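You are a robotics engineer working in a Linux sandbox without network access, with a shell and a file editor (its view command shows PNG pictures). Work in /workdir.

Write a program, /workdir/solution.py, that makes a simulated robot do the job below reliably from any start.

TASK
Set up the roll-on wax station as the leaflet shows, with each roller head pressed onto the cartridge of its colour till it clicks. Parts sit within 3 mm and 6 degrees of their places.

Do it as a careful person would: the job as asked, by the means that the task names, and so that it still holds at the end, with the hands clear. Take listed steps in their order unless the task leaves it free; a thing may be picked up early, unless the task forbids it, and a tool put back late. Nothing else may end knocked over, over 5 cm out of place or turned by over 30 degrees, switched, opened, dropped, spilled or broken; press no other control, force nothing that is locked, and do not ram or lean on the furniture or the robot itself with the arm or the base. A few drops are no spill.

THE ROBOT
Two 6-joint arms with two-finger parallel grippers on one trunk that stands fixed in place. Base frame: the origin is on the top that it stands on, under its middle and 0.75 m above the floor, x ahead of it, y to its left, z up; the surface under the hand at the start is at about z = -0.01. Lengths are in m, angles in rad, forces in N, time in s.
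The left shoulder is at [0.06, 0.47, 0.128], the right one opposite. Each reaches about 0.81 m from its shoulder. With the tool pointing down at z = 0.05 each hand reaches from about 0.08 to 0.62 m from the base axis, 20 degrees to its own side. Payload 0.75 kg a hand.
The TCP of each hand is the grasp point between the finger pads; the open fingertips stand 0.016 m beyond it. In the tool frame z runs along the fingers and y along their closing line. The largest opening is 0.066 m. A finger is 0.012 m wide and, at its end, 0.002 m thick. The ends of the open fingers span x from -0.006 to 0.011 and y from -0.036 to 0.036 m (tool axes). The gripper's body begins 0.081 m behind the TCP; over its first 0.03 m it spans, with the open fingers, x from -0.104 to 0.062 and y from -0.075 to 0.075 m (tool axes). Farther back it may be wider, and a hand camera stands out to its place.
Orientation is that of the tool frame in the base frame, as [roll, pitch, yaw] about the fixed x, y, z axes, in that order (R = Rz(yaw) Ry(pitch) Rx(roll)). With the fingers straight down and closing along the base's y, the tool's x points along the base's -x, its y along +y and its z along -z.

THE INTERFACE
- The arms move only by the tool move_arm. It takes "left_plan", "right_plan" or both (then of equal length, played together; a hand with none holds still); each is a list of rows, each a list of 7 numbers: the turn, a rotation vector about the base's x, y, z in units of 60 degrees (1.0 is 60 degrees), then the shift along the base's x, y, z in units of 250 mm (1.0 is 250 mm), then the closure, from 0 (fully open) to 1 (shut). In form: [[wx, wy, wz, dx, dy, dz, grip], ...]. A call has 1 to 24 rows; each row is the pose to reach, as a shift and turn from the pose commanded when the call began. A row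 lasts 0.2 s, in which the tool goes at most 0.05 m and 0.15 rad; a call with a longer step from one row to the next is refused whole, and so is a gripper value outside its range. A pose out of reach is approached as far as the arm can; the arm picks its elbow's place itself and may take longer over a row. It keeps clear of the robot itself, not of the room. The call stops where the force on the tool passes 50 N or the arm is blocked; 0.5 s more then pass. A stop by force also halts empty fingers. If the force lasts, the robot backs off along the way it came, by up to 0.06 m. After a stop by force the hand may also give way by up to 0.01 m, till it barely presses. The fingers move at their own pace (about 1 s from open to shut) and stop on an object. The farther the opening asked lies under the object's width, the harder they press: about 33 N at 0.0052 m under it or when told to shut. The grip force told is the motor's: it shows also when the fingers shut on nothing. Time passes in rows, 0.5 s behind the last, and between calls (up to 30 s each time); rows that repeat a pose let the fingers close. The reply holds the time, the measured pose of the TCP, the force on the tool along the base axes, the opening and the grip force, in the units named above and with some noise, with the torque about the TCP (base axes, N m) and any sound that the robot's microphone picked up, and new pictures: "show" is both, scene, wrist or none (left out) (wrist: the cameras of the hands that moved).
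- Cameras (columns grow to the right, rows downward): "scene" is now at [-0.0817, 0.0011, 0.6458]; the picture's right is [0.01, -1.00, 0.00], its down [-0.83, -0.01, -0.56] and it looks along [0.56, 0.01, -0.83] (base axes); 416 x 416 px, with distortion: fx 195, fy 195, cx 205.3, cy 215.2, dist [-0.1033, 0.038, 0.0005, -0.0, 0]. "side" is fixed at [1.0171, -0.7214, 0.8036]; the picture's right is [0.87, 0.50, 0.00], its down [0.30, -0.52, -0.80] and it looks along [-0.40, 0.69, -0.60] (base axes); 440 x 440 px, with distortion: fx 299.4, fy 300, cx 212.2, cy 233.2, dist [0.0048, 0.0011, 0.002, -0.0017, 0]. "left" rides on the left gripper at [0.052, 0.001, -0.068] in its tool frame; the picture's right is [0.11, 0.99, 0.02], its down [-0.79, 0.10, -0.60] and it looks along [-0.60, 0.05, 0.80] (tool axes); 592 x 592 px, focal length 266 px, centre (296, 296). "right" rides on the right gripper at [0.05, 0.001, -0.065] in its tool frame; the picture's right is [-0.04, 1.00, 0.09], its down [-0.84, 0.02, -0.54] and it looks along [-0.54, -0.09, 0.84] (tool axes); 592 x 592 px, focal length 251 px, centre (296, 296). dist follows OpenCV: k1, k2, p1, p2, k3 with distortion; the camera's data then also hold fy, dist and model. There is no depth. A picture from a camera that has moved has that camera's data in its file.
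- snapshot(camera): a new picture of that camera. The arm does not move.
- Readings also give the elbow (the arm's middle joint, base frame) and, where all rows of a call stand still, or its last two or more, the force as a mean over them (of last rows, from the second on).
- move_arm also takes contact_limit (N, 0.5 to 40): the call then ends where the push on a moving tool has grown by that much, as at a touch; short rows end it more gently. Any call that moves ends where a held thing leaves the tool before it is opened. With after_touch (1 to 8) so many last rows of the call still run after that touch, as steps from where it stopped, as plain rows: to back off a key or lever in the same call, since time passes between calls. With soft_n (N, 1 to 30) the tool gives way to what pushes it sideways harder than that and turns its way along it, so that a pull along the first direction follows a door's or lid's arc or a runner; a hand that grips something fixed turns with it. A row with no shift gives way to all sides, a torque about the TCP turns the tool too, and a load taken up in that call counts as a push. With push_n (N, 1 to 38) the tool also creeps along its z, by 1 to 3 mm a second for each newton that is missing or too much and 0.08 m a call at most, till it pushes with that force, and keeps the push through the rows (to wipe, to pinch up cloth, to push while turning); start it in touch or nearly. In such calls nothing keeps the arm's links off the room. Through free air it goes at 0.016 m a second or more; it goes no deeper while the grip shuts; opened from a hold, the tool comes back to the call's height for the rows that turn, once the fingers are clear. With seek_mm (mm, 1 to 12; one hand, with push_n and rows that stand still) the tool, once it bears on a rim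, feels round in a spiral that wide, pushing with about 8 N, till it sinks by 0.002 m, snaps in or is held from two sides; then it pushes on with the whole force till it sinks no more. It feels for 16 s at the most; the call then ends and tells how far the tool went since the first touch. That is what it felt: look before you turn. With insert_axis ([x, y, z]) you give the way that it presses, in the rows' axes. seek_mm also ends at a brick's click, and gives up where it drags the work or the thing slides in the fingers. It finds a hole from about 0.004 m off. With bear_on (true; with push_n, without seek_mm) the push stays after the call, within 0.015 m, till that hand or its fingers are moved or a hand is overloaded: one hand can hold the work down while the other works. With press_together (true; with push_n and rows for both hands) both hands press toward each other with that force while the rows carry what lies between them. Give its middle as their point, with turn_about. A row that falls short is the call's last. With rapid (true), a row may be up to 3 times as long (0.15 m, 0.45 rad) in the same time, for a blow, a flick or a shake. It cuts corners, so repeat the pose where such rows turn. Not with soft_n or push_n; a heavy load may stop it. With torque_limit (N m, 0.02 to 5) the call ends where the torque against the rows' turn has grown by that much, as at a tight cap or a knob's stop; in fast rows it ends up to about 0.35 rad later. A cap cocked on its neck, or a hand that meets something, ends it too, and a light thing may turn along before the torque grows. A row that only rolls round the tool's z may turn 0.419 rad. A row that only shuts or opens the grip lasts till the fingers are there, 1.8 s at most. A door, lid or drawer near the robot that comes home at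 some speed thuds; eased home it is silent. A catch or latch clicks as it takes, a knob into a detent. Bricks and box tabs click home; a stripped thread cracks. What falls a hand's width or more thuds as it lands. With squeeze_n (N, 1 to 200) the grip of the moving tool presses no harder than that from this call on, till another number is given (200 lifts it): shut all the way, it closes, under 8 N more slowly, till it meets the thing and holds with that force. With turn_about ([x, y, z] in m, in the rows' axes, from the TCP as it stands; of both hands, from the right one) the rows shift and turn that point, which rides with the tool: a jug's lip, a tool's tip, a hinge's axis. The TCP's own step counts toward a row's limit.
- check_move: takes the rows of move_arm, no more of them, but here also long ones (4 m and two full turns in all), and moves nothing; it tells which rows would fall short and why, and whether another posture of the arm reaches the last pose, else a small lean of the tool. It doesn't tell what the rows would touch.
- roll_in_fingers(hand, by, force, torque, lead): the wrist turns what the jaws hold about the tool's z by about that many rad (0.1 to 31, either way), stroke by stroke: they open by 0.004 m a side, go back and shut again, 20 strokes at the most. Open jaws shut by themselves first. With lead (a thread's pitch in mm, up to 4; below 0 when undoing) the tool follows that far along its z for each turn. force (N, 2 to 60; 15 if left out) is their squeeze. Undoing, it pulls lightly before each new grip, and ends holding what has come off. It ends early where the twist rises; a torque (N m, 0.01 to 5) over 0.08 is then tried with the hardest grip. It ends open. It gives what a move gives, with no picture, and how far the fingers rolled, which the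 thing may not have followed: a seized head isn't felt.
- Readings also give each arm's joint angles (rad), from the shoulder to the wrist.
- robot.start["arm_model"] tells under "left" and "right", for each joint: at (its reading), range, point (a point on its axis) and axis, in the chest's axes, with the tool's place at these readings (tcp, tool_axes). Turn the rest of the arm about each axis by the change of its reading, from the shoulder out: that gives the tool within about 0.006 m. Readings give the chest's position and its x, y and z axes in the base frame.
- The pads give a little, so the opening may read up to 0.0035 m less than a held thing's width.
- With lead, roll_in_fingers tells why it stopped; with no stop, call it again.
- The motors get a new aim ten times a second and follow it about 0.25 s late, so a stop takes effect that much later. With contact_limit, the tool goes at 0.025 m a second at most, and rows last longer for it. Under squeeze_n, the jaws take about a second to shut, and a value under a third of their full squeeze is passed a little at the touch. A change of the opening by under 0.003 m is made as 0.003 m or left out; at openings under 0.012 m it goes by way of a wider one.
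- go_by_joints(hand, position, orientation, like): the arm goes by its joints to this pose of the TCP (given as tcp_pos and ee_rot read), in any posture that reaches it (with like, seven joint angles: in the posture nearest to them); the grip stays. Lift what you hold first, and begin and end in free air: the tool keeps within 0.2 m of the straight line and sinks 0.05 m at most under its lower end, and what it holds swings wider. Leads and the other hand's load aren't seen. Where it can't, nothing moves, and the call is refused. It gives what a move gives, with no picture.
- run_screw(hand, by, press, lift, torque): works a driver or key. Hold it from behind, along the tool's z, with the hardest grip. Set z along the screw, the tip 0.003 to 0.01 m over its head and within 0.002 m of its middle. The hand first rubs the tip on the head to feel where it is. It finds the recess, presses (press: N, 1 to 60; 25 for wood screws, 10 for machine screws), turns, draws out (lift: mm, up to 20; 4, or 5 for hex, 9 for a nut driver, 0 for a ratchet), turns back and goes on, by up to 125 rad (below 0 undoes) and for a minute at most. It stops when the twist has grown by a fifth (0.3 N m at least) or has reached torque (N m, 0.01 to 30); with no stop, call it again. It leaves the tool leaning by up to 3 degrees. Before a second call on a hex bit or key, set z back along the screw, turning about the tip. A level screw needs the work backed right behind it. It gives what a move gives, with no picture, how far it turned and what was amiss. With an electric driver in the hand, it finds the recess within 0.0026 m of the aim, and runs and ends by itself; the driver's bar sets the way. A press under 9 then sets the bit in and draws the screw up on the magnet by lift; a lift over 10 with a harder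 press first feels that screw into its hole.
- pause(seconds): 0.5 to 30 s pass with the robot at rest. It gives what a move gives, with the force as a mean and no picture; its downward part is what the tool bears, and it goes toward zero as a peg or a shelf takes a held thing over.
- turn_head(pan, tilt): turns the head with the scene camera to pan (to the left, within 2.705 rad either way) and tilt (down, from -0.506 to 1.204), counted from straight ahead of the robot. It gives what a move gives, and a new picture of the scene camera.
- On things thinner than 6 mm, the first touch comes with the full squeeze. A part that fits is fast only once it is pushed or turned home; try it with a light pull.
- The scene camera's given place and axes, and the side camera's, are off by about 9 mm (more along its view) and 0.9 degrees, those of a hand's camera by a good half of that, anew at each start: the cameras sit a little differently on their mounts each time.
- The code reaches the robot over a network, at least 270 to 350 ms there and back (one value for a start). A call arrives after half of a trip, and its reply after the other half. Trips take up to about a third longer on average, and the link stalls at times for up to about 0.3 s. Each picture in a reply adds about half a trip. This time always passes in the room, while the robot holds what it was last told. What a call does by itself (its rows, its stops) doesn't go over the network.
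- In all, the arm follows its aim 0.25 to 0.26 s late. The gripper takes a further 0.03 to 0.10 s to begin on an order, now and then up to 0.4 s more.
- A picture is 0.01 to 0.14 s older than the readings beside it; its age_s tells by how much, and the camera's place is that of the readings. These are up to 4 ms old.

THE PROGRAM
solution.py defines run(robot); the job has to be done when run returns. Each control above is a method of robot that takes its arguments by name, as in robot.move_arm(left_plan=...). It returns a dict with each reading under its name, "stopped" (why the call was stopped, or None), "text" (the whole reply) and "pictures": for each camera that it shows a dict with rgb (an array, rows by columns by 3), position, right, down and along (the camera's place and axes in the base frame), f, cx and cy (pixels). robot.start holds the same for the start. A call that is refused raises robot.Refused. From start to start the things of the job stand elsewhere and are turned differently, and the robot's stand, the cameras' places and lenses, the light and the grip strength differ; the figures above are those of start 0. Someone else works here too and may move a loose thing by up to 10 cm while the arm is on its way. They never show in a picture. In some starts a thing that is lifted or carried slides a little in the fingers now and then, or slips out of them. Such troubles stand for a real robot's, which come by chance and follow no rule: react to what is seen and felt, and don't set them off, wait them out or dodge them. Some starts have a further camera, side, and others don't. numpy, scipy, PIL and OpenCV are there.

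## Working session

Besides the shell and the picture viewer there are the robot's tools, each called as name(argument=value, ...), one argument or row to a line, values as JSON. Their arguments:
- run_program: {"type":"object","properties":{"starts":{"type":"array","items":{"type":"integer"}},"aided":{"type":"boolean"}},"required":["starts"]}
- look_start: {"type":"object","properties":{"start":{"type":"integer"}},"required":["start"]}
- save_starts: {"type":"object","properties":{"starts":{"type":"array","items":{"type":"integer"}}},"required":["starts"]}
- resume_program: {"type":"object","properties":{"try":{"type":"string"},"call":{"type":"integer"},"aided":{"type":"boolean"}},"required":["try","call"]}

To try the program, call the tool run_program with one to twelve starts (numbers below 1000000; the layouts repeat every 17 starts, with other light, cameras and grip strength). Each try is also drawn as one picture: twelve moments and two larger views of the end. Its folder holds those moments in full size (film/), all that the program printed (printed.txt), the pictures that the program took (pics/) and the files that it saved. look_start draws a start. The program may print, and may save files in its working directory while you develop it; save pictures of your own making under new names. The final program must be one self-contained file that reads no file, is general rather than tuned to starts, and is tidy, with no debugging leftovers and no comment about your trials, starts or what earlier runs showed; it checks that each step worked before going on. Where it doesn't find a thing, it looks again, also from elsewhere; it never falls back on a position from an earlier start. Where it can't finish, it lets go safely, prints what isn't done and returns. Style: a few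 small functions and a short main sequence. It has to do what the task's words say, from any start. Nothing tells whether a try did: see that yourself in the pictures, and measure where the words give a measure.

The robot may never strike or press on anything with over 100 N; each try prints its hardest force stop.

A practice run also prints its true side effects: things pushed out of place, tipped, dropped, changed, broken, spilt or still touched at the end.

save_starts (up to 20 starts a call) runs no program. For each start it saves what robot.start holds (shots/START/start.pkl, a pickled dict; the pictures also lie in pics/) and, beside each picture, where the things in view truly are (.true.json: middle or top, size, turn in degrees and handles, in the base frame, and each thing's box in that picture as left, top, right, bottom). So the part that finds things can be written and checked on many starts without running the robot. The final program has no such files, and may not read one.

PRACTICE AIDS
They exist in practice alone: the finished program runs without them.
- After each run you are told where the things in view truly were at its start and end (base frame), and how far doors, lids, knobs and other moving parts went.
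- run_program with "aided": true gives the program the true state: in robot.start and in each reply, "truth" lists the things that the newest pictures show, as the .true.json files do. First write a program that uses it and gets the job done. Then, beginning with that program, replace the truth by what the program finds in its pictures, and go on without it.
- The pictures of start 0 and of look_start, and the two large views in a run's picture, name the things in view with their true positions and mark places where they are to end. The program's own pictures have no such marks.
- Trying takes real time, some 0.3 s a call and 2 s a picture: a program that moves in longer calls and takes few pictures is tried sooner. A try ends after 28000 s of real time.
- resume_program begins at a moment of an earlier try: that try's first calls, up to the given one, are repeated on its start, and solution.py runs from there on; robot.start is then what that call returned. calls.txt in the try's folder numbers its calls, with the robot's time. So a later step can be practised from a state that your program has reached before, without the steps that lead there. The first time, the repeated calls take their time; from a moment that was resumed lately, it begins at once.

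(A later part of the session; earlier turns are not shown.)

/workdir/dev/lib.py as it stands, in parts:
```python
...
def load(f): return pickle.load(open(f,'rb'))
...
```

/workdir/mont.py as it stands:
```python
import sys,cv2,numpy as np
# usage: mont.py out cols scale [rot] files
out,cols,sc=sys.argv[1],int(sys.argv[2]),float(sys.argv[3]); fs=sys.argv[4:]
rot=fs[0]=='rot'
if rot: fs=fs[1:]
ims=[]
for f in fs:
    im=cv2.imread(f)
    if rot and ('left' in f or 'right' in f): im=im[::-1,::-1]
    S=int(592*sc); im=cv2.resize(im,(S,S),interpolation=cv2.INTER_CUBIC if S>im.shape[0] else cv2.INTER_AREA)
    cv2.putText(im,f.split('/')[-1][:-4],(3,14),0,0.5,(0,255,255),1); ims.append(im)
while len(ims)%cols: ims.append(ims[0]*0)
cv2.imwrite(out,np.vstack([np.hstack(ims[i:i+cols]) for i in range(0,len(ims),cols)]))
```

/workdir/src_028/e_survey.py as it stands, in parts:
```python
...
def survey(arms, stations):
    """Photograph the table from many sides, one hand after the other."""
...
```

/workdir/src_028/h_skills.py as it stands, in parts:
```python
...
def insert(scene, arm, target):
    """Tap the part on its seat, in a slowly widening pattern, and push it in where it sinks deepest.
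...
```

run_program(
  starts=[47,48,49,50,51,59],
)

```text
start 47: the program ran to its end; ended at 702 s after 319 calls; force stops 0; side effects: none; picture: runs/028_start47/film.png
truly, at the start (base frame, m): wax strip carton middle [0.298, 0.344, 0.055], turned 86.0 degrees; roll-on warmer middle [0.501, 0.377, 0.055], turned -110.0 degrees; honey wax cartridge middle [0.431, -0.345, 0.06], turned -39.0 degrees; roller cover middle [0.322, 0.247, 0.034], turned -114.0 degrees; roll-on warmer middle [0.393, 0.257, 0.055], turned 174.0 degrees; rose wax cartridge middle [0.458, 0.125, 0.06], turned -169.0 degrees; roller cover middle [0.247, 0.246, 0.034], turned -94.0 degrees; roll-on warmer middle [0.452, 0.051, 0.055], turned 101.0 degrees; aloe wax cartridge middle [0.333, -0.356, 0.06], turned -82.0 degrees; roller cover middle [0.223, -0.028, 0.034], turned 51.0 degrees; wide roller head middle [0.25, -0.433, 0.01], turned -19.0 degrees; medium roller head middle [0.282, -0.339, 0.023], turned 81.0 degrees; narrow roller head middle [0.29, -0.171, 0.023], turned 96.0 degrees; wax warmer dock middle [0.333, 0.007, 0.026], turned -94.0 degrees; wax kit board middle [0.333, 0.007, 0.01], turned -94.0 degrees
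truly, at the end (base frame, m): wax strip carton middle [0.367, 0.005, 0.071], turned 86.0 degrees; roll-on warmer middle [0.317, 0.009, 0.071], turned 86.0 degrees; honey wax cartridge middle [0.419, 0.049, 0.018], turned -5.0 degrees; roller cover middle [0.321, 0.247, 0.034], turned -114.0 degrees; roll-on warmer middle [0.311, -0.075, 0.071], turned 86.0 degrees; rose wax cartridge middle [0.457, 0.129, 0.06], turned -179.0 degrees; roller cover middle [0.247, 0.245, 0.034], turned -94.0 degrees; roll-on warmer middle [0.323, 0.091, 0.071], turned 86.0 degrees; aloe wax cartridge middle [0.333, -0.356, 0.06], turned -82.0 degrees; roller cover middle [0.223, -0.028, 0.034], turned 51.0 degrees; wide roller head middle [0.25, -0.433, 0.01], turned -19.0 degrees; medium roller head middle [0.282, -0.339, 0.023], turned 81.0 degrees; narrow roller head middle [0.29, -0.171, 0.023], turned 96.0 degrees; wax warmer dock middle [0.332, 0.007, 0.026], turned -94.0 degrees; wax kit board middle [0.333, 0.007, 0.01], turned -94.0 degrees; wax station leaflet middle [0.599, -0.009, 0.132], turned -93.0 degrees
The yellow cartridge: it has not come home in its place.
The yellow cartridge: it is not seen to sit in its place after it was pressed.
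The yellow cartridge: neither hand can get at it.
The yellow cartridge: neither hand can get at it.
The yellow cartridge: neither hand can get at it.
The yellow cartridge: neither hand can get at it.
The yellow cartridge: neither hand can get at it.
The yellow cartridge: neither hand can get at it.
dev abort

start 48: the program ran to its end; ended at 1400 s after 664 calls; force stops 0; side effects: none; picture: runs/028_start48/film.png
truly, at the start (base frame, m): wax strip carton middle [0.321, 0.331, 0.052], turned 83.0 degrees; roll-on warmer middle [0.474, 0.284, 0.052], turned 131.0 degrees; honey wax cartridge middle [0.375, -0.477, 0.008], turned 169.0 degrees; roller cover middle [0.332, 0.229, 0.031], turned -87.0 degrees; roll-on warmer middle [0.394, 0.251, 0.052], turned -172.0 degrees; rose wax cartridge middle [0.446, -0.108, 0.056], turned -116.0 degrees; roller cover middle [0.266, 0.237, 0.031], turned -97.0 degrees; roll-on warmer middle [0.477, 0.04, 0.052], turned 82.0 degrees; aloe wax cartridge middle [0.43, -0.319, 0.056], turned -173.0 degrees; roller cover middle [0.241, 0.095, 0.031], turned 14.0 degrees; wide roller head middle [0.259, -0.257, 0.02], turned 83.0 degrees; medium roller head middle [0.275, -0.188, 0.02], turned 89.0 degrees; narrow roller head middle [0.262, -0.321, 0.02], turned -104.0 degrees; wax warmer dock middle [0.338, -0.002, 0.023], turned -97.0 degrees; wax kit board middle [0.338, -0.002, 0.007], turned -97.0 degrees; wax station leaflet middle [0.599, -0.105, 0.129], turned -97.0 degrees
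truly, at the end (base frame, m): wax strip carton middle [0.372, -0.007, 0.067], turned 83.0 degrees; roll-on warmer middle [0.322, -0.001, 0.067], turned 83.0 degrees; honey wax cartridge middle [0.332, 0.081, 0.087], turned 83.0 degrees; roller cover middle [0.321, -0.001, 0.141], turned -97.0 degrees; roll-on warmer middle [0.313, -0.082, 0.067], turned 83.0 degrees; rose wax cartridge middle [0.322, -0.001, 0.087], turned -97.0 degrees; roller cover middle [0.331, 0.081, 0.141], turned -97.0 degrees; roll-on warmer middle [0.332, 0.08, 0.067], turned 83.0 degrees; aloe wax cartridge middle [0.313, -0.082, 0.087], turned -96.0 degrees; roller cover middle [0.313, -0.081, 0.141], turned 84.0 degrees; wide roller head middle [0.332, 0.081, 0.148], turned 83.0 degrees; medium roller head middle [0.322, -0.002, 0.148], turned -97.0 degrees; narrow roller head middle [0.313, -0.082, 0.148], turned 84.0 degrees
The wax station is set up.

start 49: the program ran to its end; ended at 2405 s after 1164 calls; force stops 0; side effects: wax cover1 is still touched; picture: runs/028_start49/film.png
truly, at the start (base frame, m): wax strip carton middle [0.295, 0.264, 0.052], turned 87.0 degrees; roll-on warmer middle [0.416, 0.226, 0.052], turned 19.0 degrees; honey wax cartridge middle [0.431, -0.43, 0.056], turned 74.0 degrees; roller cover middle [0.319, 0.168, 0.031], turned -137.0 degrees; roll-on warmer middle [0.486, 0.283, 0.052], turned 129.0 degrees; rose wax cartridge middle [0.316, -0.418, 0.056], turned -139.0 degrees; roller cover middle [0.248, 0.168, 0.031], turned -93.0 degrees; roll-on warmer middle [0.45, 0.028, 0.052], turned -85.0 degrees; aloe wax cartridge middle [0.436, -0.177, 0.056], turned -115.0 degrees; roller cover middle [0.18, 0.028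, 0.028], turned 153.0 degrees; wide roller head middle [0.285, -0.222, 0.02], turned -103.0 degrees; medium roller head middle [0.238, -0.496, 0.008], turned -17.0 degrees; narrow roller head middle [0.29, -0.313, 0.02], turned -97.0 degrees; wax warmer dock middle [0.335, -0.059, 0.024], turned -93.0 degrees; wax kit board middle [0.335, -0.059, 0.008], turned -93.0 degrees; wax station leaflet middle [0.603, -0.11, 0.13], turned -92.0 degrees
truly, at the end (base frame, m): wax strip carton middle [0.368, -0.06, 0.066], turned 87.0 degrees; roll-on warmer middle [0.32, -0.059, 0.066], turned -93.0 degrees; honey wax cartridge middle [0.325, 0.02, 0.086], turned 87.0 degrees; roller cover middle [0.321, -0.059, 0.139], turned -93.0 degrees; roll-on warmer middle [0.324, 0.021, 0.066], turned 87.0 degrees; rose wax cartridge middle [0.321, -0.058, 0.086], turned -93.0 degrees; roller cover middle [0.325, 0.02, 0.166], turned -93.0 degrees; roll-on warmer middle [0.317, -0.138, 0.066], turned -93.0 degrees; aloe wax cartridge middle [0.317, -0.138, 0.086], turned -92.0 degrees; roller cover middle [0.316, -0.137, 0.139], turned -92.0 degrees; wide roller head middle [0.325, 0.02, 0.145], turned -93.0 degrees; medium roller head middle [0.321, -0.058, 0.145], turned 86.0 degrees; narrow roller head middle [0.317, -0.138, 0.145], turned -92.0 degrees; wax warmer dock middle [0.335, -0.059, 0.024], turned -93.0 degrees; wax kit board middle [0.335, -0.059, 0.008], turned -93.0 degrees; wax station leaflet middle [0.603, -0.11, 0.13], turned -92.0 degrees
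The carton: it tipped in the fingers when it was pushed.
The carton: it is no longer where it was seen.
The pink head: the right arm stopped in row 7 (right hand): the held thing left the tool; the commanded pose is now the measured one.
The pink head: it is no longer where it was seen.
The cover: it tipped in the fingers when it was pushed.
The cover: it is no longer where it was seen.
dev abort

start 50: the program ran to its end; ended at 1604 s after 772 calls; force stops 0; side effects: none; picture: runs/028_start50/film.png
truly, at the start (base frame, m): wax strip carton middle [0.244, 0.294, 0.05], turned 97.0 degrees; roll-on warmer middle [0.323, 0.271, 0.05], turned -113.0 degrees; honey wax cartridge middle [0.573, -0.273, 0.02], turned -173.0 degrees; roller cover middle [0.289, 0.211, 0.03], turned -54.0 degrees; roll-on warmer middle [0.431, 0.302, 0.05], turned -50.0 degrees; rose wax cartridge middle [0.469, -0.138, 0.055], turned 42.0 degrees; roller cover middle [0.215, 0.192, 0.03], turned -83.0 degrees; roll-on warmer middle [0.436, -0.011, 0.05], turned -75.0 degrees; aloe wax cartridge middle [0.456, -0.437, 0.047], turned -65.0 degrees; roller cover middle [0.215, 0.03, 0.03], turned -95.0 degrees; wide roller head middle [0.328, -0.29, 0.019], turned 95.0 degrees; medium roller head middle [0.309, -0.464, 0.007], turned -14.0 degrees; narrow roller head middle [0.329, -0.184, 0.019], turned 110.0 degrees; wax warmer dock middle [0.338, -0.016, 0.022], turned -83.0 degrees; wax kit board middle [0.338, -0.016, 0.007], turned -83.0 degrees; wax station leaflet middle [0.603, 0.033, 0.129], turned -81.0 degrees
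truly, at the end (base frame, m): wax strip carton middle [0.371, -0.012, 0.065], turned 97.0 degrees; roll-on warmer middle [0.323, -0.018, 0.065], turned -83.0 degrees; honey wax cartridge middle [0.313, 0.06, 0.084], turned 96.0 degrees; roller cover middle [0.313, 0.06, 0.137], turned -84.0 degrees; roll-on warmer middle [0.313, 0.061, 0.065], turned -83.0 degrees; rose wax cartridge middle [0.324, -0.017, 0.084], turned 97.0 degrees; roller cover middle [0.323, -0.018, 0.137], turned -83.0 degrees; roll-on warmer middle [0.333, -0.097, 0.065], turned -83.0 degrees; aloe wax cartridge middle [0.333, -0.096, 0.084], turned 97.0 degrees; roller cover middle [0.333, -0.096, 0.137], turned -83.0 degrees; wide roller head middle [0.313, 0.06, 0.143], turned 96.0 degrees; medium roller head middle [0.324, -0.017, 0.143], turned -83.0 degrees; narrow roller head middle [0.333, -0.096, 0.144], turned 97.0 degrees
The yellow cartridge: the dock is not where it was seen.
The pink head: it is no longer where it was seen.
The wax station is set up.

start 51: the program ran to its end; ended at 1082 s after 442 calls; force stops 0; side effects: none; picture: runs/028_start51/film.png
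truly, at the start (base frame, m): wax strip carton middle [0.298, 0.307, 0.045], turned 95.0 degrees; roll-on warmer middle [0.399, 0.446, 0.038], turned 158.0 degrees; honey wax cartridge middle [0.521, -0.345, 0.05], turned 42.0 degrees; roller cover middle [0.347, 0.213, 0.024], turned 130.0 degrees; roll-on warmer middle [0.494, 0.251, 0.045], turned -163.0 degrees; rose wax cartridge middle [0.474, 0.105, 0.05], turned -60.0 degrees; roller cover middle [0.174, 0.34, 0.005], turned 118.0 degrees; roll-on warmer middle [0.482, 0.03, 0.045], turned 54.0 degrees; aloe wax cartridge middle [0.63, -0.395, 0.002], turned 92.0 degrees; roller cover middle [0.285, -0.002, 0.024], turned 7.0 degrees; wide roller head middle [0.329, -0.439, 0.001], turned -172.0 degrees; medium roller head middle [0.361, -0.357, 0.014], turned 95.0 degrees; narrow roller head middle [0.369, -0.194, 0.014], turned 78.0 degrees; wax warmer dock middle [0.381, -0.014, 0.017], turned -85.0 degrees; wax kit board middle [0.381, -0.014, 0.001], turned -85.0 degrees; wax station leaflet middle [0.656, -0.002, 0.123], turned -86.0 degrees
truly, at the end (base frame, m): wax strip carton middle [0.298, 0.307, 0.045], turned 95.0 degrees; roll-on warmer middle [0.399, 0.446, 0.038], turned 158.0 degrees; honey wax cartridge middle [0.521, -0.345, 0.05], turned 42.0 degrees; roller cover middle [0.347, 0.213, 0.024], turned 130.0 degrees; roll-on warmer middle [0.494, 0.251, 0.045], turned -163.0 degrees; rose wax cartridge middle [0.474, 0.105, 0.05], turned -60.0 degrees; roller cover middle [0.174, 0.34, 0.005], turned 118.0 degrees; roll-on warmer middle [0.482, 0.03, 0.045], turned 54.0 degrees; aloe wax cartridge middle [0.63, -0.395, 0.002], turned 92.0 degrees; roller cover middle [0.285,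 -0.002, 0.024], turned 7.0 degrees; wide roller head middle [0.329, -0.439, 0.001], turned -172.0 degrees; medium roller head middle [0.361, -0.357, 0.014], turned 95.0 degrees; narrow roller head middle [0.369, -0.194, 0.014], turned 78.0 degrees
The carton: it is not in sight.
The carton: it is not in sight.
The carton: it is not in sight.
The carton: it is not in sight.
The carton: it is not in sight.
The carton: it is not in sight.
The carton: it is not in sight.
Not finished: the work on the carton kept failing. Not fitted: yellow cartridge, yellow head, pink cartridge, pink head, green cartridge, green head, warmer, warmer, warmer, carton, cover, cover, cover.

start 59: the program ran to its end; ended at 1488 s after 695 calls; force stops 0; side effects: none; picture: runs/028_start59/film.png
truly, at the start (base frame, m): wax strip carton middle [0.25, 0.296, 0.053], turned 96.0 degrees; roll-on warmer middle [0.418, 0.406, 0.05], turned -110.0 degrees; honey wax cartridge middle [0.482, -0.161, 0.058], turned -130.0 degrees; roller cover middle [0.286, 0.21, 0.032], turned 93.0 degrees; roll-on warmer middle [0.543, 0.27, 0.015], turned -116.0 degrees; rose wax cartridge middle [0.4, -0.375, 0.058], turned -105.0 degrees; roller cover middle [0.217, 0.19, 0.032], turned -84.0 degrees; roll-on warmer middle [0.45, -0.016, 0.053], turned -109.0 degrees; aloe wax cartridge middle [0.52, -0.404, 0.058], turned 31.0 degrees; roller cover middle [0.215, -0.094, 0.032], turned 96.0 degrees; wide roller head middle [0.334, -0.453, 0.01], turned -177.0 degrees; medium roller head middle [0.326, -0.221, 0.021], turned 106.0 degrees; narrow roller head middle [0.33, -0.4, 0.021], turned 91.0 degrees; wax warmer dock middle [0.341, -0.032, 0.024], turned -84.0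 degrees; wax kit board middle [0.341, -0.032, 0.007], turned -84.0 degrees; wax station leaflet middle [0.609, -0.006, 0.129], turned -84.0 degrees
truly, at the end (base frame, m): wax strip carton middle [0.375, -0.029, 0.069], turned 95.0 degrees; roll-on warmer middle [0.326, -0.034, 0.069], turned 96.0 degrees; honey wax cartridge middle [0.317, 0.049, 0.089], turned -84.0 degrees; roller cover middle [0.325, -0.034, 0.144], turned 95.0 degrees; roll-on warmer middle [0.317, 0.049, 0.069], turned 96.0 degrees; rose wax cartridge middle [0.325, -0.034, 0.089], turned -85.0 degrees; roller cover middle [0.316, 0.05, 0.144], turned -84.0 degrees; roll-on warmer middle [0.333, -0.116, 0.069], turned -84.0 degrees; aloe wax cartridge middle [0.332, -0.116, 0.089], turned 96.0 degrees; roller cover middle [0.332, -0.115, 0.144], turned 96.0 degrees; wide roller head middle [0.317, 0.049, 0.15], turned -84.0 degrees; medium roller head middle [0.325, -0.034, 0.151], turned 95.0 degrees; narrow roller head middle [0.332, -0.116, 0.151], turned 96.0 degrees
The yellow head: it is no longer where it was seen.
The wax station is set up.
```

```bash
cd /workdir && python3 dev/rep.py 028; cat src/d_vision.py src/e_survey.py; sed -n 255,278p src/f_scene.py
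```

```text
028_start47  [81 67 69 68 78 70 77 77 75 60 73 73 71] | cartL t1f4z1.9 | warmL t1f7z0.35 | warmL t1f11z0.61 | warmL t2f7z0.38 | cartR t1f28z74.8 
    531 TROUBLE yellow cartridge it has not come home in its place
    | cartL t0f7z1.3 
    590 TROUBLE yellow cartridge it is not seen to sit in its place after it was pressed
    t0f7z13.3 
    653 SEARCH NEAR yellow cartridge [0.33 0.08 0.17] (array([0.43, 0.04, 0.02]), array([0.02, 1, -0.02]), 76)
    653 TROUBLE yellow cartridge neither hand can get at it
    666 TROUBLE yellow cartridge neither hand can get at it
    675 TROUBLE yellow cartridge neither hand can get at it
    684 TROUBLE yellow cartridge neither hand can get at it
    693 TROUBLE yellow cartridge neither hand can get at it
RuntimeError: dev limit ('TROUBLE', 'yellow cartridge', Trouble('neither hand can get at it'))
028_start48  [80 76 80 72 82 71 85 81 80 80 76 76 70] | cartL t1f4z0.41 | warmL t1f11z0.23 | warmL t1f11z0.46 | warmL t1f7z0.57 | cartR* | cartL* | cartL t1f45z0.41 | cartR t1f42z1.3 | cartR t1f23z0.09 | headR t3f28z0.64 | headR t3f27z1.0 | headR t3f23z0.63 | coveR t1f5z0.07 | coveL t1f5z-0.19 | coveL t3f5z0.33
028_start49  [88 81 83 78 88 78 83 82 79 79 79 77 77] | cartL 
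    225 TROUBLE carton it tipped in the fingers when it was pushed
    | cartL* 
    297 TROUBLE carton it is no longer where it was seen
    348 SEARCH NEAR carton [0.14 0.09 0.03] (array([0.12, 0.08, 0.03]), array([-1, -0, 0]), 77)
    | cartL* 
    366 REVIEW lost cover [0.26] [72] #17
    432 SEARCH NEAR cover [0.32 0.17 0.03] (array([0.33, 0.17, 0.03]), array([0, -0, 1]), 76)
    | cartL* | cartL 
    507 REVIEW lost cover [0.24] [64] #23
    560 SEARCH NEAR cover [0.25 0.17 0.03] (array([0.27, 0.17, 0.03]), array([0, 0, 1]), 73)
    | cartL t1f4z0.5 | warmR t1f7z-0.42 | warmL t1f11z0.43 | warmL t1f11z0.8 | cartR t2f19z1.0 | cartR t3f45z0.29 | cartR t1f11z0.21 | headR t3f30z1.1 | headR* 
    1342 HEARD stopped in row 7 (right hand): the held thing left the tool; the commanded pose is now the measured one
    1342 STOP stopped in row 7 (right hand): the held thing left the tool; the commanded pose is now the measured one [0.3 1.0 0.6] 0.0144 [0.24 -0.13 0.0
    1343 TROUBLE pink head the right arm stopped in row 7 (right hand): the held thing left the tool; the commanded pose is now the measured one
    1413 SEARCH NEAR pink head [0.23 -0.13 0.04] (array([0.24, -0.13, 0.01]), array([-0, 0.94, -0.33]), 74)
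    | headR* | headR 
    1510 TROUBLE pink head it is no longer where it was seen
    1562 SEARCH NEAR pink head [0.13 -0.18 0.01] (array([0.13, -0.18, 0.01]), array([0, -0, 1]), 80)
    | headL t3f27z0.62 | headR t3f23z0.86 | coveR t1f5z0.21 | coveL t12f5z0.34 | coveL 
    2219 TROUBLE cover it tipped in the fingers when it was pushed
    | coveL 
    2262 TROUBLE cover it is no longer where it was seen
    2315 SEARCH NEAR cover [0.44 0.28 0.03] (array([0.44, 0.28, 0.03]), array([0, -0, 1]), 79)
    | coveL 
RuntimeError: dev limit ('TAP', 'cover', 3, array([0., 0.]), array([ 1.22,  1.55, -3.36,  0.14, -0.06, -0.15]), array([ 0.6, -0.1,  1.8]), '
028_start50  [79 75 81 68 81 72 82 82 82 81 76 75 75] | cartL t1f4z0.17 | warmR t1f11z0.4 | warmL t1f11z0.58 | warmL t1f7z0.92 | cartR* | cartR 
    548 TROUBLE yellow cartridge the dock is not where it was seen
    570 SEARCH TABLE
    | cartL t2f18z0.71 | cartR t2f20z0.74 | cartR t1f15z0.36 | headR t3f11z0.34 | headR* | headR* | headR 
    1194 TROUBLE pink head it is no longer where it was seen
    1257 SEARCH NEAR pink head [0.3 -0.33 0.02] (array([0.3, -0.32, 0.02]), array([0.01, -0, 1]), 77)
    | headR t2f7z1.0 | headR t2f3z1.1 | coveR t1f5z-0.11 | coveL t1f5z0.62 | coveL t2f5z-0.27
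028_start51  [87 69 71 72 78 76 68 0 0 0 77 61 0] 
    120 TROUBLE carton it is not in sight
    156 SEARCH TABLE
    274 TROUBLE carton it is not in sight
    310 SEARCH TABLE
    427 TROUBLE carton it is not in sight
    463 SEARCH TABLE
    580 TROUBLE carton it is not in sight
    616 SEARCH TABLE
    736 TROUBLE carton it is not in sight
    772 SEARCH TABLE
    890 TROUBLE carton it is not in sight
    926 SEARCH TABLE
    1043 TROUBLE carton it is not in sight
   
028_start59  [83 66 81 76 84 74 86 83 78 81 79 75 72] | cartL t1f4z0.16 | warmR t1f7z0.57 | warmL t1f11z0.88 | warmL* | warmL* | warmL t1f7z0.54 | cartR t1f20z-0.16 | cartR t1f14z0.46 | cartR t1f13z0.3 | headR* | headL 
    920 TROUBLE yellow head it is no longer where it was seen
    1007 SEARCH NEAR yellow head [0.16 -0.01 0.01] (array([0.15, -0.01, 0.01]), array([-0.01, -0, 1]), 77)
    | headL t2f23z0.88 | headR t3f19z0.71 | headR t3f23z1.0 | coveR t1f5z0.27 | coveL t2f5z0.25 | coveL t3f5z0.54


# ---------------------------------------------------------------- pictures and edge fitting

GREY_BLUE_GREEN = np.float32([[0.17, 0.17, 0.17], [-1.5, 0.3, 1.2], [-0.5, 0.5, 0]])
HUES = {"purple": (122, 153, 30), "yellow": (14, 32, 140), "pink": (157, 179, 60), "green": (45, 80, 85)}


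def fingers(opening):
    """The two fingers in the tool frame, each as two blocks that narrow toward their outer ridge."""
    sections = {16: (2.5, 7.5, 5, 0, 3), -40: (0, 26, 10, 5, 23), -78: (0, 28, 12, 11, 31)}

    def corner(side, x, outer, z):
        middle, inner_width, outer_width, inner_y, outer_y = sections[z]
        return [middle + x * (outer_width if outer else inner_width),
                side * (opening / 2 / MM + (outer_y if outer else inner_y)), z]

    return [MM * np.array([corner(side, x, y == side, ends[int(z > 0)]) for x, y, z in SIGNS])
            for side in (-1, 1) for ends in ((-40, 16), (-78, -40))]


class View:
    """A new picture from an arm's hand camera, with a mask of what the fingers leave free."""

    def __init__(self, arm):
        picture = arm.ask("snapshot", camera=arm.side)["pictures"][arm.side]
        self.arm, self.q, self.rgb, self.f = arm, arm.angles(), np.asarray(picture["rgb"], np.uint8), picture["f"]
        self.centre = np.array([picture["cx"], picture["cy"]]) - 0.5
        axes = Rotation.from_matrix(np.transpose([picture[k] for k in ("right", "down", "along")]))
        self.as_read = shift(picture["position"]) @ turn(axes.as_rotvec())
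        self.locate()
        arm.mounts.append(difference(np.eye(4), inv(arm.reading()) @ self.as_read))
        self.tool = arm.correction(self.q) @ self.as_read @ inv(moved(np.eye(4), np.median(arm.mounts, 0)))
        on_tool = inv(self.tool) @ self.pose
        arm.camera = on_tool[:3, 3]
        small = cv2.resize(self.rgb, None, fx=0.25, fy=0.25)
        grid = np.indices(small.shape[:2])[::-1].reshape(2, -1).T * 4 + 1.5
        mask = hidden(apply(on_tool, self.rays(grid)), on_tool[None, :3, 3],
                      map(faces, fingers(arm.read("grip_width")))).reshape(small.shape[:2]).astype(np.uint8)
        mask = cv2.dilate(mask, np.ones((25, 25))) & (small.max(2) < 70) | cv2.erode(mask, np.ones((13, 13)))
        self.free = np.pad(cv2.dilate(mask, np.ones((3, 3)))[1:-1, 1:-1] == 0, 1)

    def locate(self):
        self.pose = self.arm.correction(self.q) @ self.as_read @ moved(np.eye(4), self.arm.errors[6:12])
        self.eye = self.pose[:3, 3]
        return self.pose

    def rays(self, pixels):
        return np.c_[(pixels - self.centre) / self.f, np.ones(len(pixels))]

    def pixels(self, points):
        c = (points - self.eye) @ self.pose[:3, :3]
        return (c[..., :2] / np.maximum(c[..., 2:], 1e-4) * self.f + self.centre).astype(np.float32)

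    def shows(self, points):
        cell = np.clip(self.pixels(points) / 4, 0, len(self.free) - 1).astype(int)
        return self.free[cell[..., 1], cell[..., 0]]

    def tinted(self, colour):
        """The saturation of the pixels that have one of the kit's colours, 0 elsewhere."""
        low, high, saturation = HUES[colour]
        hsv = cv2.cvtColor(self.rgb, cv2.COLOR_RGB2HSV)
        return cv2.inRange(hsv, (low, saturation, 35), (high, 255, 255)) & hsv[..., 1]

    def edges(self, colour):
        """For pixels at a sharp edge (with a colour: one that borders on it), the normal of the plane
        through the camera and that edge, shortened the farther the pixel is from the edge."""
        image, (height, width) = self.rgb @ GREY_BLUE_GREEN.T, self.rgb.shape[:2]
        image[..., 1:] = cv2.GaussianBlur(image[..., 1:], (0, 0), 1)
        sharp = 8 * (cv2.GaussianBlur(image, (0, 0), 1) - 0.6 * cv2.GaussianBlur(image, (0, 0), 2))
        dx, dy = (cv2.Sobel(sharp, cv2.CV_32F, *order) for order in ((1, 0), (0, 1)))
        grain = np.median(np.hypot(dx, dy)[::4, ::4].max(2)[self.free])
        lines = cv2.Canny(dx.astype(np.int16), dy.astype(np.int16), 1.7 * grain, 2.7 * grain, L2gradient=True)
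        if colour:
            lines[cv2.dilate(self.tinted(colour), np.ones((7, 7))) == 0] = 0
        near = np.maximum(1 - (np.minimum(cv2.distanceTransform(~lines, cv2.DIST_L2, 3), 9) / 3.6) ** 2, 0)
        angle = np.arctan2(*(cv2.GaussianBlur(t.sum(2), (0, 0), 1.5) for t in (2 * dx * dy, dx * dx - dy * dy))) / 2
        rays = self.rays(np.indices((height, width))[::-1].reshape(2, -1).T).reshape(height, width, 3)
        normals = unit(np.cross(rays, np.dstack([-np.sin(angle), np.cos(angle), 0 * angle]))) @ self.pose[:3, :3].T
        return np.float32(normals * near[..., None])

    def sample(self, points, image=None):
        """The picture's values at a two-dimensional array of points."""
        return cv2.remap(self.rgb if image is None else image, self.pixels(points), None,
                         cv2.INTER_LINEAR, borderMode=cv2.BORDER_REPLICATE)


def outline(shape, T, views, solids):
    """The edge points that the views would show of a shape at pose T: view, place, normal, direction."""
    eyes = np.array([view.eye for view in views])
    ray = unit(shape.points - apply(inv(T), eyes)[:, None])
    a, b = -dot(ray, shape.face_a), -dot(ray, shape.face_b)
    across, outward = np.cross(shape.along, ray), unit(shape.face_a + shape.face_b)
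    grazed, sharp = np.minimum(a, b) < 0.2, shape.radius[:, 0] < 1.3 * MM
    seen = (np.maximum(a, b) > 0.03) & (norm(across, axis=-1) > 0.2) & (grazed | sharp)
    across = unit(across) * np.where(dot(across, outward) < 0, -1, 1)[..., None]
    points = apply(T, shape.points + shape.radius * np.where(grazed[..., None], across, outward))
    seen &= np.array([view.shows(p) for view, p in zip(views, points)])
    seen[seen] = ~hidden(points[seen], eyes[np.nonzero(seen)[0]], [s @ inv(T) for s in shape.solids] + list(solids))
    view, point = np.nonzero(seen)
    return view, points[seen], across[seen] @ T[:3, :3].T, shape.along[point] @ T[:3, :3].T


def measure(shape, T, views, solids, reach):
    """Seek an edge within reach of each outline point: view, place, normal, offset, pixel size, clearness."""
    which, points, across, along = outline(shape, T, views, solids)
    pixel = norm(points - np.array([view.eye for view in views])[which], axis=1) / 280
    step, t = np.maximum(reach / 8, pixel / 2), np.arange(-9, 10)
    grid = (points[:, None, None] + (across * step[:, None])[:, None, None] * t[:, None]
            + (along * pixel[:, None])[:, None, None] * np.arange(-2, 3)[:, None, None])
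    strips = np.zeros(grid.shape, np.float32)
    for i in np.unique(which):
        strips[which == i] = views[i].sample(grid[which == i].reshape(-1, 95, 3)).reshape(-1, 5, 19, 3)
    slopes = strips[:, :, 2:] - strips[:, :, :-2]
    g, rows = norm(slopes.mean(1), axis=-1), np.arange(len(points))
    peaks = (g[:, 1:-1] >= g[:, 2:]) & (g[:, 1:-1] >= g[:, :-2])
    j = (peaks * g[:, 1:-1] ** 0.6 * np.exp(-t[2:-2] ** 2 / 32)).argmax(1) + 1
    before, peak, after = g[rows, j - 1], g[rows, j], g[rows, j + 1]
    offset = (j - 8 + np.clip((after - before) / (2 * (2 * peak - before - after) + 1e-6), -0.5, 0.5)) * step
    peak = np.maximum(peak - norm(slopes[rows, :, j].std(1), axis=-1), 0)
    return which, points, across, offset, pixel, peak ** 2 / (peak ** 2 + shape.contrast ** 2)


def fit(shape, start, views, solids=(), reaches=(6, 4, 3, 2, 1, 1), doubt=(10, 10, 10, 15, 15, 15), about=None):
    """Pull a shape onto the edges in the views. doubt tells in mm and degrees how far it may have
    shifted and turned along the axes of the pose `about`. Returns the new pose and, view by view,
    how many outline points found their edge and how many there are."""
    about = start if about is None else about
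    T, x, prior = start, np.zeros(6), (np.repeat([MM, DEG], 3) * doubt) ** -2
    for reach in np.array(reaches) * MM:
        which, points, across, offset, pixel, clear = measure(shape, T, views, solids, reach)
        across = across @ about[:3, :3]
        J = np.c_[across, np.cross(apply(inv(about), points) - x[:3], across)]
        weight = 0.3 * clear / (np.maximum(pixel / 2 + 0.1 * MM, reach / 3) ** 2 + offset ** 2)
        x += np.linalg.solve(J.T @ (J * weight[:, None]) + np.diag(prior), J.T @ (weight * offset) - prior * x)
        T = about @ moved(np.eye(4), x) @ inv(about) @ start
    found = np.bincount(which, clear * np.exp(-(offset / (pixel + 0.3 * MM)) ** 2 / 2), len(views))
    return T, found, np.bincount(which, minlength=len(views))


# ---------------------------------------------------------------- survey and calibration

# Tool poses of the left hand (the right one mirrors them): x, y, z in cm, lean about x and y, roll.
PARK = (30, 50, 28, 0, 0, 0)
SURVEY = [(21, 50, 21, -30, -20, -45), (23, 52, 20, -5, 15, -70), (39, 40, 21, -20, 30, -40),
          (50, 48, 21, -35, -5, -95), (49, 52, 21, -10, -30, -100), (40, 34, 26, 15, -10, -130),
          (40, 18, 26, -10, -35, -165), (39, 17, 20, -35, -10, -140), (21, 9, 24, -25, -25, -120),
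          (30, 26, 20, 20, -30, -55), (23, 8, 23, -20, 30, -30), (21, 9, 20, 20, -25, 45),
          (20, 28, 20, 30, 5, 0), (24, 29, 25, -35, 10, 5)]
LIKELY_ERRORS = np.r_[np.array([1.5, 0.5, 0.5, 3, 2, 2]) * DEG, [5 * MM] * 3, [0.3 * DEG] * 3,
                      [2 * MM] * 3, [0.23 * DEG] * 3]


def station(arm, numbers):
    x, y, z, about_x, about_y, roll = np.multiply(numbers, 1 if arm.side == "left" else [1, -1, 1, -1, 1, -1])
    lean = turn([about_x * DEG, about_y * DEG, 0])
    return arm.joints(shift([x / 100, y / 100, z / 100]) @ lean @ turn(Z * roll * DEG) @ turn(Y * np.pi))


def match_features(views):
    """Features seen in two views, as rows: the two view numbers, the two rays, the feature's size."""
    sift, features, rows = cv2.SIFT_create(1200, contrastThreshold=0.015, enable_precise_upscale=True), [], []
    for view in views:
        keys, codes = sift.detectAndCompute(cv2.cvtColor(view.rgb, cv2.COLOR_RGB2GRAY), None)
        features.append((view.rays(np.array([k.pt for k in keys])), np.sqrt(codes / codes.sum(1, keepdims=True)),
                         np.array([k.size for k in keys])))
    for i, j in itertools.combinations(range(len(views)), 2):
        (rays, codes, size), (other_rays, other_codes, other_size) = features[i], features[j]
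        unlike = 1 - codes @ other_codes.T
        partner, (best, second) = unlike.argmin(1), np.partition(unlike, 1)[:, :2].T
        pairs = np.c_[np.tile([i, j], (len(rays), 1)), rays, other_rays[partner], np.hypot(size, other_size[partner])]
        pairs = pairs[(best < 0.6 * second) & (unlike.min(0)[partner] == best)
                      & (norm(rays - other_rays[partner], axis=1) > 0.012)]
        if len(pairs) >= 15:
            _, agree = cv2.findEssentialMat(pairs[:, 2:4], pairs[:, 5:7], np.eye(3), cv2.USAC_FAST, 0.999, 0.0046)
            if agree is not None and agree.sum() >= 12:
                rows.append(pairs[agree.ravel() > 0])
    if len(rows) < len(views):
        raise Trouble("the pictures have too little in common to calibrate the arms")
    return np.vstack(rows)


def sight_lines(views, matches):
    """For both views of each match: the camera's pose and the direction of its ray."""
    poses = np.array([view.locate() for view in views])[matches[:, :2].T.astype(int)]
    return poses, dot(poses[..., :3, :3], np.array([matches[:, None, 2:5], matches[:, None, 5:8]]))


def calibrate(arms, views, matches):
    """Find the errors of both arms with which the two rays of every match meet."""
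    def misses(x):
        for arm, errors in zip(arms, x.reshape(2, -1)):
            arm.errors = errors * LIKELY_ERRORS
        poses, rays = sight_lines(views, matches)
        normals = np.cross(poses[1, :, :3, 3] - poses[0, :, :3, 3], rays[::-1])
        slope = norm(np.cross(normals, poses[..., :3, 2]), axis=(0, 2))
        return 260 * dot(rays[0], normals[0]) / slope / (0.2 + 0.02 * matches[:, 8])

    x, steps = np.zeros(36), np.eye(36)
    for tolerance in (60, 30, 15, 8, 4, 2, 1.5, 1.5, 1.5, 1.5):
        miss = misses(x)
        J = np.array([(misses(x + 0.001 * step) - miss) / 0.001 for step in steps])
        weighted = J * 0.5 / (tolerance ** 2 + miss ** 2)
        x -= np.linalg.solve(weighted @ J.T + steps, weighted @ miss + x)
    if np.median(abs(misses(x))) > 3:
        raise Trouble("the calibration of the arms does not fit the pictures")


def varied(numbers):
    """A station that sees the same things from a little elsewhere."""
    return numbers + random.uniform(-1, 1, 6) * [1, 1, 0, 4, 4, 15]


def survey(arms, stations):
    """Photograph the table from many sides, one hand after the other."""
    views = []
    for arm in arms:
        arm.jump(station(arm, PARK))
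    for arm in arms:
        for numbers in stations:
            arm.swing(station(arm, numbers))
            views.append(View(arm))
        arm.swing(station(arm, PARK))
    return views
                self.assign(list(alike), views, volume, grid, near is not None)

    def assign(self, parts, views, volume, grid, any_height):
        """Give parts that are all alike the best of the guessed poses that the pictures bear out."""
        first, (level, tipped) = parts[0], resting_turns(parts[0].kind)
        supports = [faces(c) for c in self.racks] + [s for p in self.standing() if p.kind != "head" for s in p.solids()]
        for turns, next_to in [(level, None), (tipped, None)] + [(level + tipped, supports)] * any_height:
            poses, fits = guesses(first.shape, turns, volume, grid, 40 if first.colour else 4, next_to), []
            for count in (30, 30, 60):
                fits += [self.identify(first, T, views) for T in itertools.islice(poses, count)]
                for best in (8, 4, 2) if first.colour else ():
                    fits += [self.identify(first, moved(T, random.normal(0, JOLT)), views)
                             for T, _ in best_first(fits)[:best] * 3]
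                for pose, share in best_first(fits):
                    if share > ENOUGH and self.has_room(first, pose):
                        parts[0].share, parts[0].tries = share, len(fits)  #DEV
                        parts[0].pose, parts = pose, parts[1:]
                        if not parts:
                            return

    def has_room(self, part, pose):
        """Whether nothing else is where the part's middle would be; a cover may be round a head."""
        others = [other for other in self.standing() if {part.kind, other.kind} != {"cover", "head"}]
        solids = [faces(c) for c in self.fixtures] + [s for p in others for s in p.solids()]
```

```bash
cd /workdir && ls runs/028_start51 runs/028_start51/pics | head -40; cat dev/mont.py; cat > dev/sv.py <<'E'
import sys;sys.path.insert(0,'/workdir/dev')
from lib import *
import lib,__main__
arms,views,matches,_=load(f'/workdir/runs/{sys.argv[1]}/survey.pkl')
ids=[int(x) for x in sys.argv[2].split(',')];n=int(sys.argv[3])
ims=[views[i].rgb[...,::-1] for i in ids]
cv2.imwrite('/workdir/v/sv.png',np.vstack([np.hstack(ims[i:i+n]) for i in range(0,len(ims),n)]))
E
python3 dev/sv.py 028_start51 0,2,5,7,9,13 3
```

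```text
runs/028_start51:
calls.txt
film
film.png
log.txt
ov
pics
printed.txt
scene.pkl
solution.py
st
survey.pkl
table_1043.pkl
table_274.pkl
table_427.pkl
table_580.pkl
table_736.pkl
table_890.pkl

runs/028_start51/pics:
000_left.json
000_left.png
000_right.json
000_right.png
000_scene.json
000_scene.png
000_side.json
000_side.png
005_left.json
005_left.png
007_left.json
007_left.png
010_left.json
010_left.png
012_left.json
012_left.png
015_left.json
015_left.png
017_left.json
017_left.png
import sys,cv2,numpy as np
# mont.py out run ids [size] [crop x0,y0,x1,y1]
out,run,ids=sys.argv[1:4];S=int(sys.argv[4]) if len(sys.argv)>4 else 500
c=[int(v) for v in sys.argv[5].split(',')] if len(sys.argv)>5 else None
ims=[]
for i in ids.split(','):
    im=cv2.imread(f'/workdir/runs/{run}/ov/{i}.jpg')
    if c: im=im[c[1]:c[3],c[0]:c[2]]
    im=cv2.resize(im,(S,S*im.shape[0]//im.shape[1]),interpolation=cv2.INTER_AREA);cv2.putText(im,i,(4,18),0,.6,(0,0,255),2);ims.append(im)
n=min(len(ims),3 if len(ims)!=4 else 2)
while len(ims)%n: ims.append(0*ims[0])
cv2.imwrite(out,np.vstack([np.hstack(ims[i:i+n]) for i in range(0,len(ims),n)]))
```

View /workdir/v/sv.png

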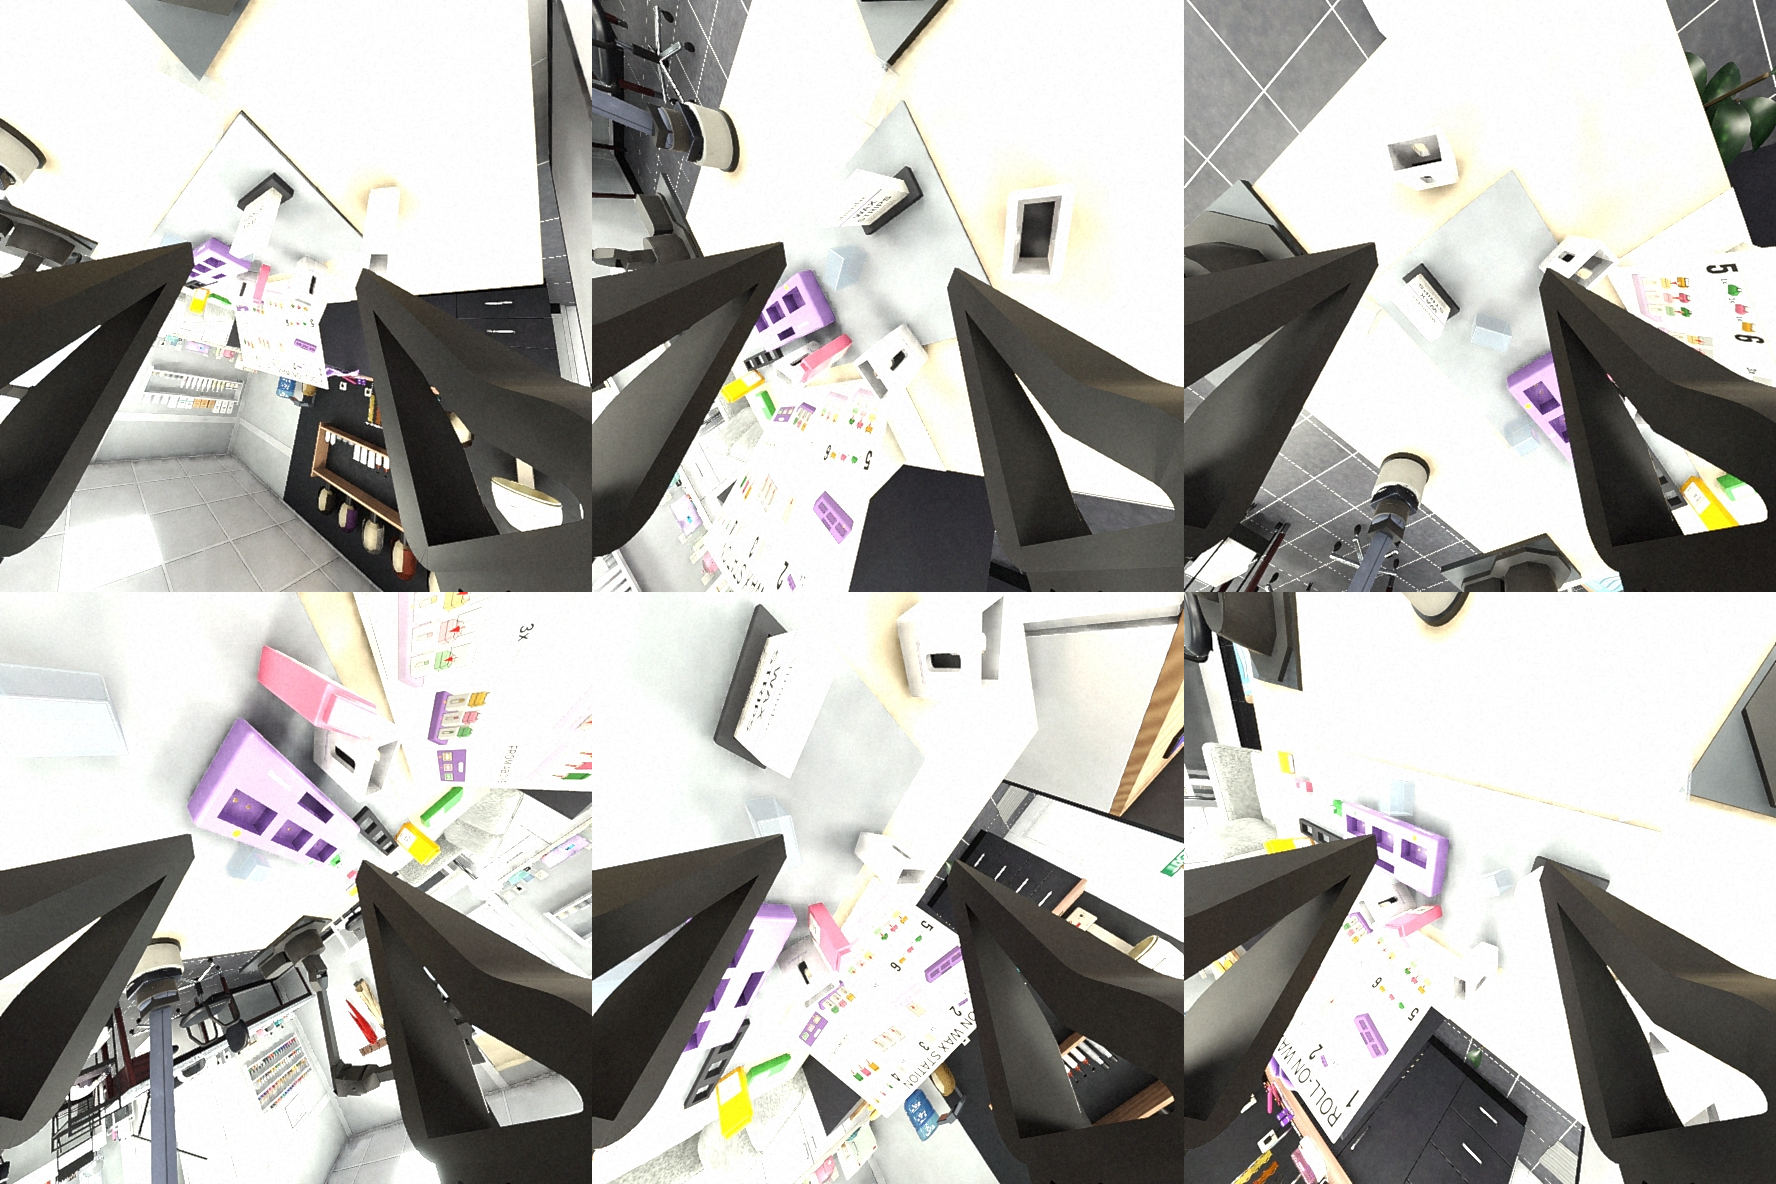

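save_starts(
  starts=[1000,1001,1002,1003,1004,1005,1006,1007,1008,1009,1010,1011,1012,1013,1014,1015,1016,1017,1018,1019],
)

```text
shots/1000: start.pkl, pics/000_scene.true.json, pics/000_right.true.json, pics/000_left.true.json, pics/000_side.true.json
shots/1001: start.pkl, pics/000_scene.true.json, pics/000_right.true.json, pics/000_left.true.json, pics/000_side.true.json
shots/1002: start.pkl, pics/000_scene.true.json, pics/000_right.true.json, pics/000_left.true.json, pics/000_side.true.json
shots/1003: start.pkl, pics/000_scene.true.json, pics/000_right.true.json, pics/000_left.true.json, pics/000_side.true.json
shots/1004: start.pkl, pics/000_scene.true.json, pics/000_right.true.json, pics/000_left.true.json, pics/000_side.true.json
shots/1005: start.pkl, pics/000_scene.true.json, pics/000_right.true.json, pics/000_left.true.json, pics/000_side.true.json
shots/1006: start.pkl, pics/000_scene.true.json, pics/000_right.true.json, pics/000_left.true.json, pics/000_side.true.json
shots/1007: start.pkl, pics/000_scene.true.json, pics/000_right.true.json, pics/000_left.true.json, pics/000_side.true.json
shots/1008: start.pkl, pics/000_scene.true.json, pics/000_right.true.json, pics/000_left.true.json, pics/000_side.true.json
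shots/1009: start.pkl, pics/000_scene.true.json, pics/000_right.true.json, pics/000_left.true.json, pics/000_side.true.json
shots/1010: start.pkl, pics/000_scene.true.json, pics/000_right.true.json, pics/000_left.true.json, pics/000_side.true.json
shots/1011: start.pkl, pics/000_scene.true.json, pics/000_right.true.json, pics/000_left.true.json, pics/000_side.true.json
shots/1012: start.pkl, pics/000_scene.true.json, pics/000_right.true.json, pics/000_left.true.json, pics/000_side.true.json
shots/1013: start.pkl, pics/000_scene.true.json, pics/000_right.true.json, pics/000_left.true.json, pics/000_side.true.json
shots/1014: start.pkl, pics/000_scene.true.json, pics/000_right.true.json, pics/000_left.true.json, pics/000_side.true.json
shots/1015: start.pkl, pics/000_scene.true.json, pics/000_right.true.json, pics/000_left.true.json, pics/000_side.true.json
shots/1016: start.pkl, pics/000_scene.true.json, pics/000_right.true.json, pics/000_left.true.json, pics/000_side.true.json
shots/1017: start.pkl, pics/000_scene.true.json, pics/000_right.true.json, pics/000_left.true.json, pics/000_side.true.json
shots/1018: start.pkl, pics/000_scene.true.json, pics/000_right.true.json, pics/000_left.true.json, pics/000_side.true.json
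shots/1019: start.pkl, pics/000_scene.true.json, pics/000_right.true.json, pics/000_left.true.json, pics/000_side.true.json
```

save_starts(
  starts=[1020,1021,1022,1023,1024,1025,1026,1027,1028,1029,1030,1031,1032,1033,1034,1035,1036,1037,1038,1039],
)

```text
shots/1020: start.pkl, pics/000_scene.true.json, pics/000_right.true.json, pics/000_left.true.json, pics/000_side.true.json
shots/1021: start.pkl, pics/000_scene.true.json, pics/000_right.true.json, pics/000_left.true.json, pics/000_side.true.json
shots/1022: start.pkl, pics/000_scene.true.json, pics/000_right.true.json, pics/000_left.true.json, pics/000_side.true.json
shots/1023: start.pkl, pics/000_scene.true.json, pics/000_right.true.json, pics/000_left.true.json, pics/000_side.true.json
shots/1024: start.pkl, pics/000_scene.true.json, pics/000_right.true.json, pics/000_left.true.json, pics/000_side.true.json
shots/1025: start.pkl, pics/000_scene.true.json, pics/000_right.true.json, pics/000_left.true.json, pics/000_side.true.json
shots/1026: start.pkl, pics/000_scene.true.json, pics/000_right.true.json, pics/000_left.true.json, pics/000_side.true.json
shots/1027: start.pkl, pics/000_scene.true.json, pics/000_right.true.json, pics/000_left.true.json, pics/000_side.true.json
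shots/1028: start.pkl, pics/000_scene.true.json, pics/000_right.true.json, pics/000_left.true.json, pics/000_side.true.json
shots/1029: start.pkl, pics/000_scene.true.json, pics/000_right.true.json, pics/000_left.true.json, pics/000_side.true.json
shots/1030: start.pkl, pics/000_scene.true.json, pics/000_right.true.json, pics/000_left.true.json, pics/000_side.true.json
shots/1031: start.pkl, pics/000_scene.true.json, pics/000_right.true.json, pics/000_left.true.json, pics/000_side.true.json
shots/1032: start.pkl, pics/000_scene.true.json, pics/000_right.true.json, pics/000_left.true.json, pics/000_side.true.json
shots/1033: start.pkl, pics/000_scene.true.json, pics/000_right.true.json, pics/000_left.true.json, pics/000_side.true.json
shots/1034: start.pkl, pics/000_scene.true.json, pics/000_right.true.json, pics/000_left.true.json, pics/000_side.true.json
shots/1035: start.pkl, pics/000_scene.true.json, pics/000_right.true.json, pics/000_left.true.json, pics/000_side.true.json
shots/1036: start.pkl, pics/000_scene.true.json, pics/000_right.true.json, pics/000_left.true.json, pics/000_side.true.json
shots/1037: start.pkl, pics/000_scene.true.json, pics/000_right.true.json, pics/000_left.true.json, pics/000_side.true.json
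shots/1038: start.pkl, pics/000_scene.true.json, pics/000_right.true.json, pics/000_left.true.json, pics/000_side.true.json
shots/1039: start.pkl, pics/000_scene.true.json, pics/000_right.true.json, pics/000_left.true.json, pics/000_side.true.json
```

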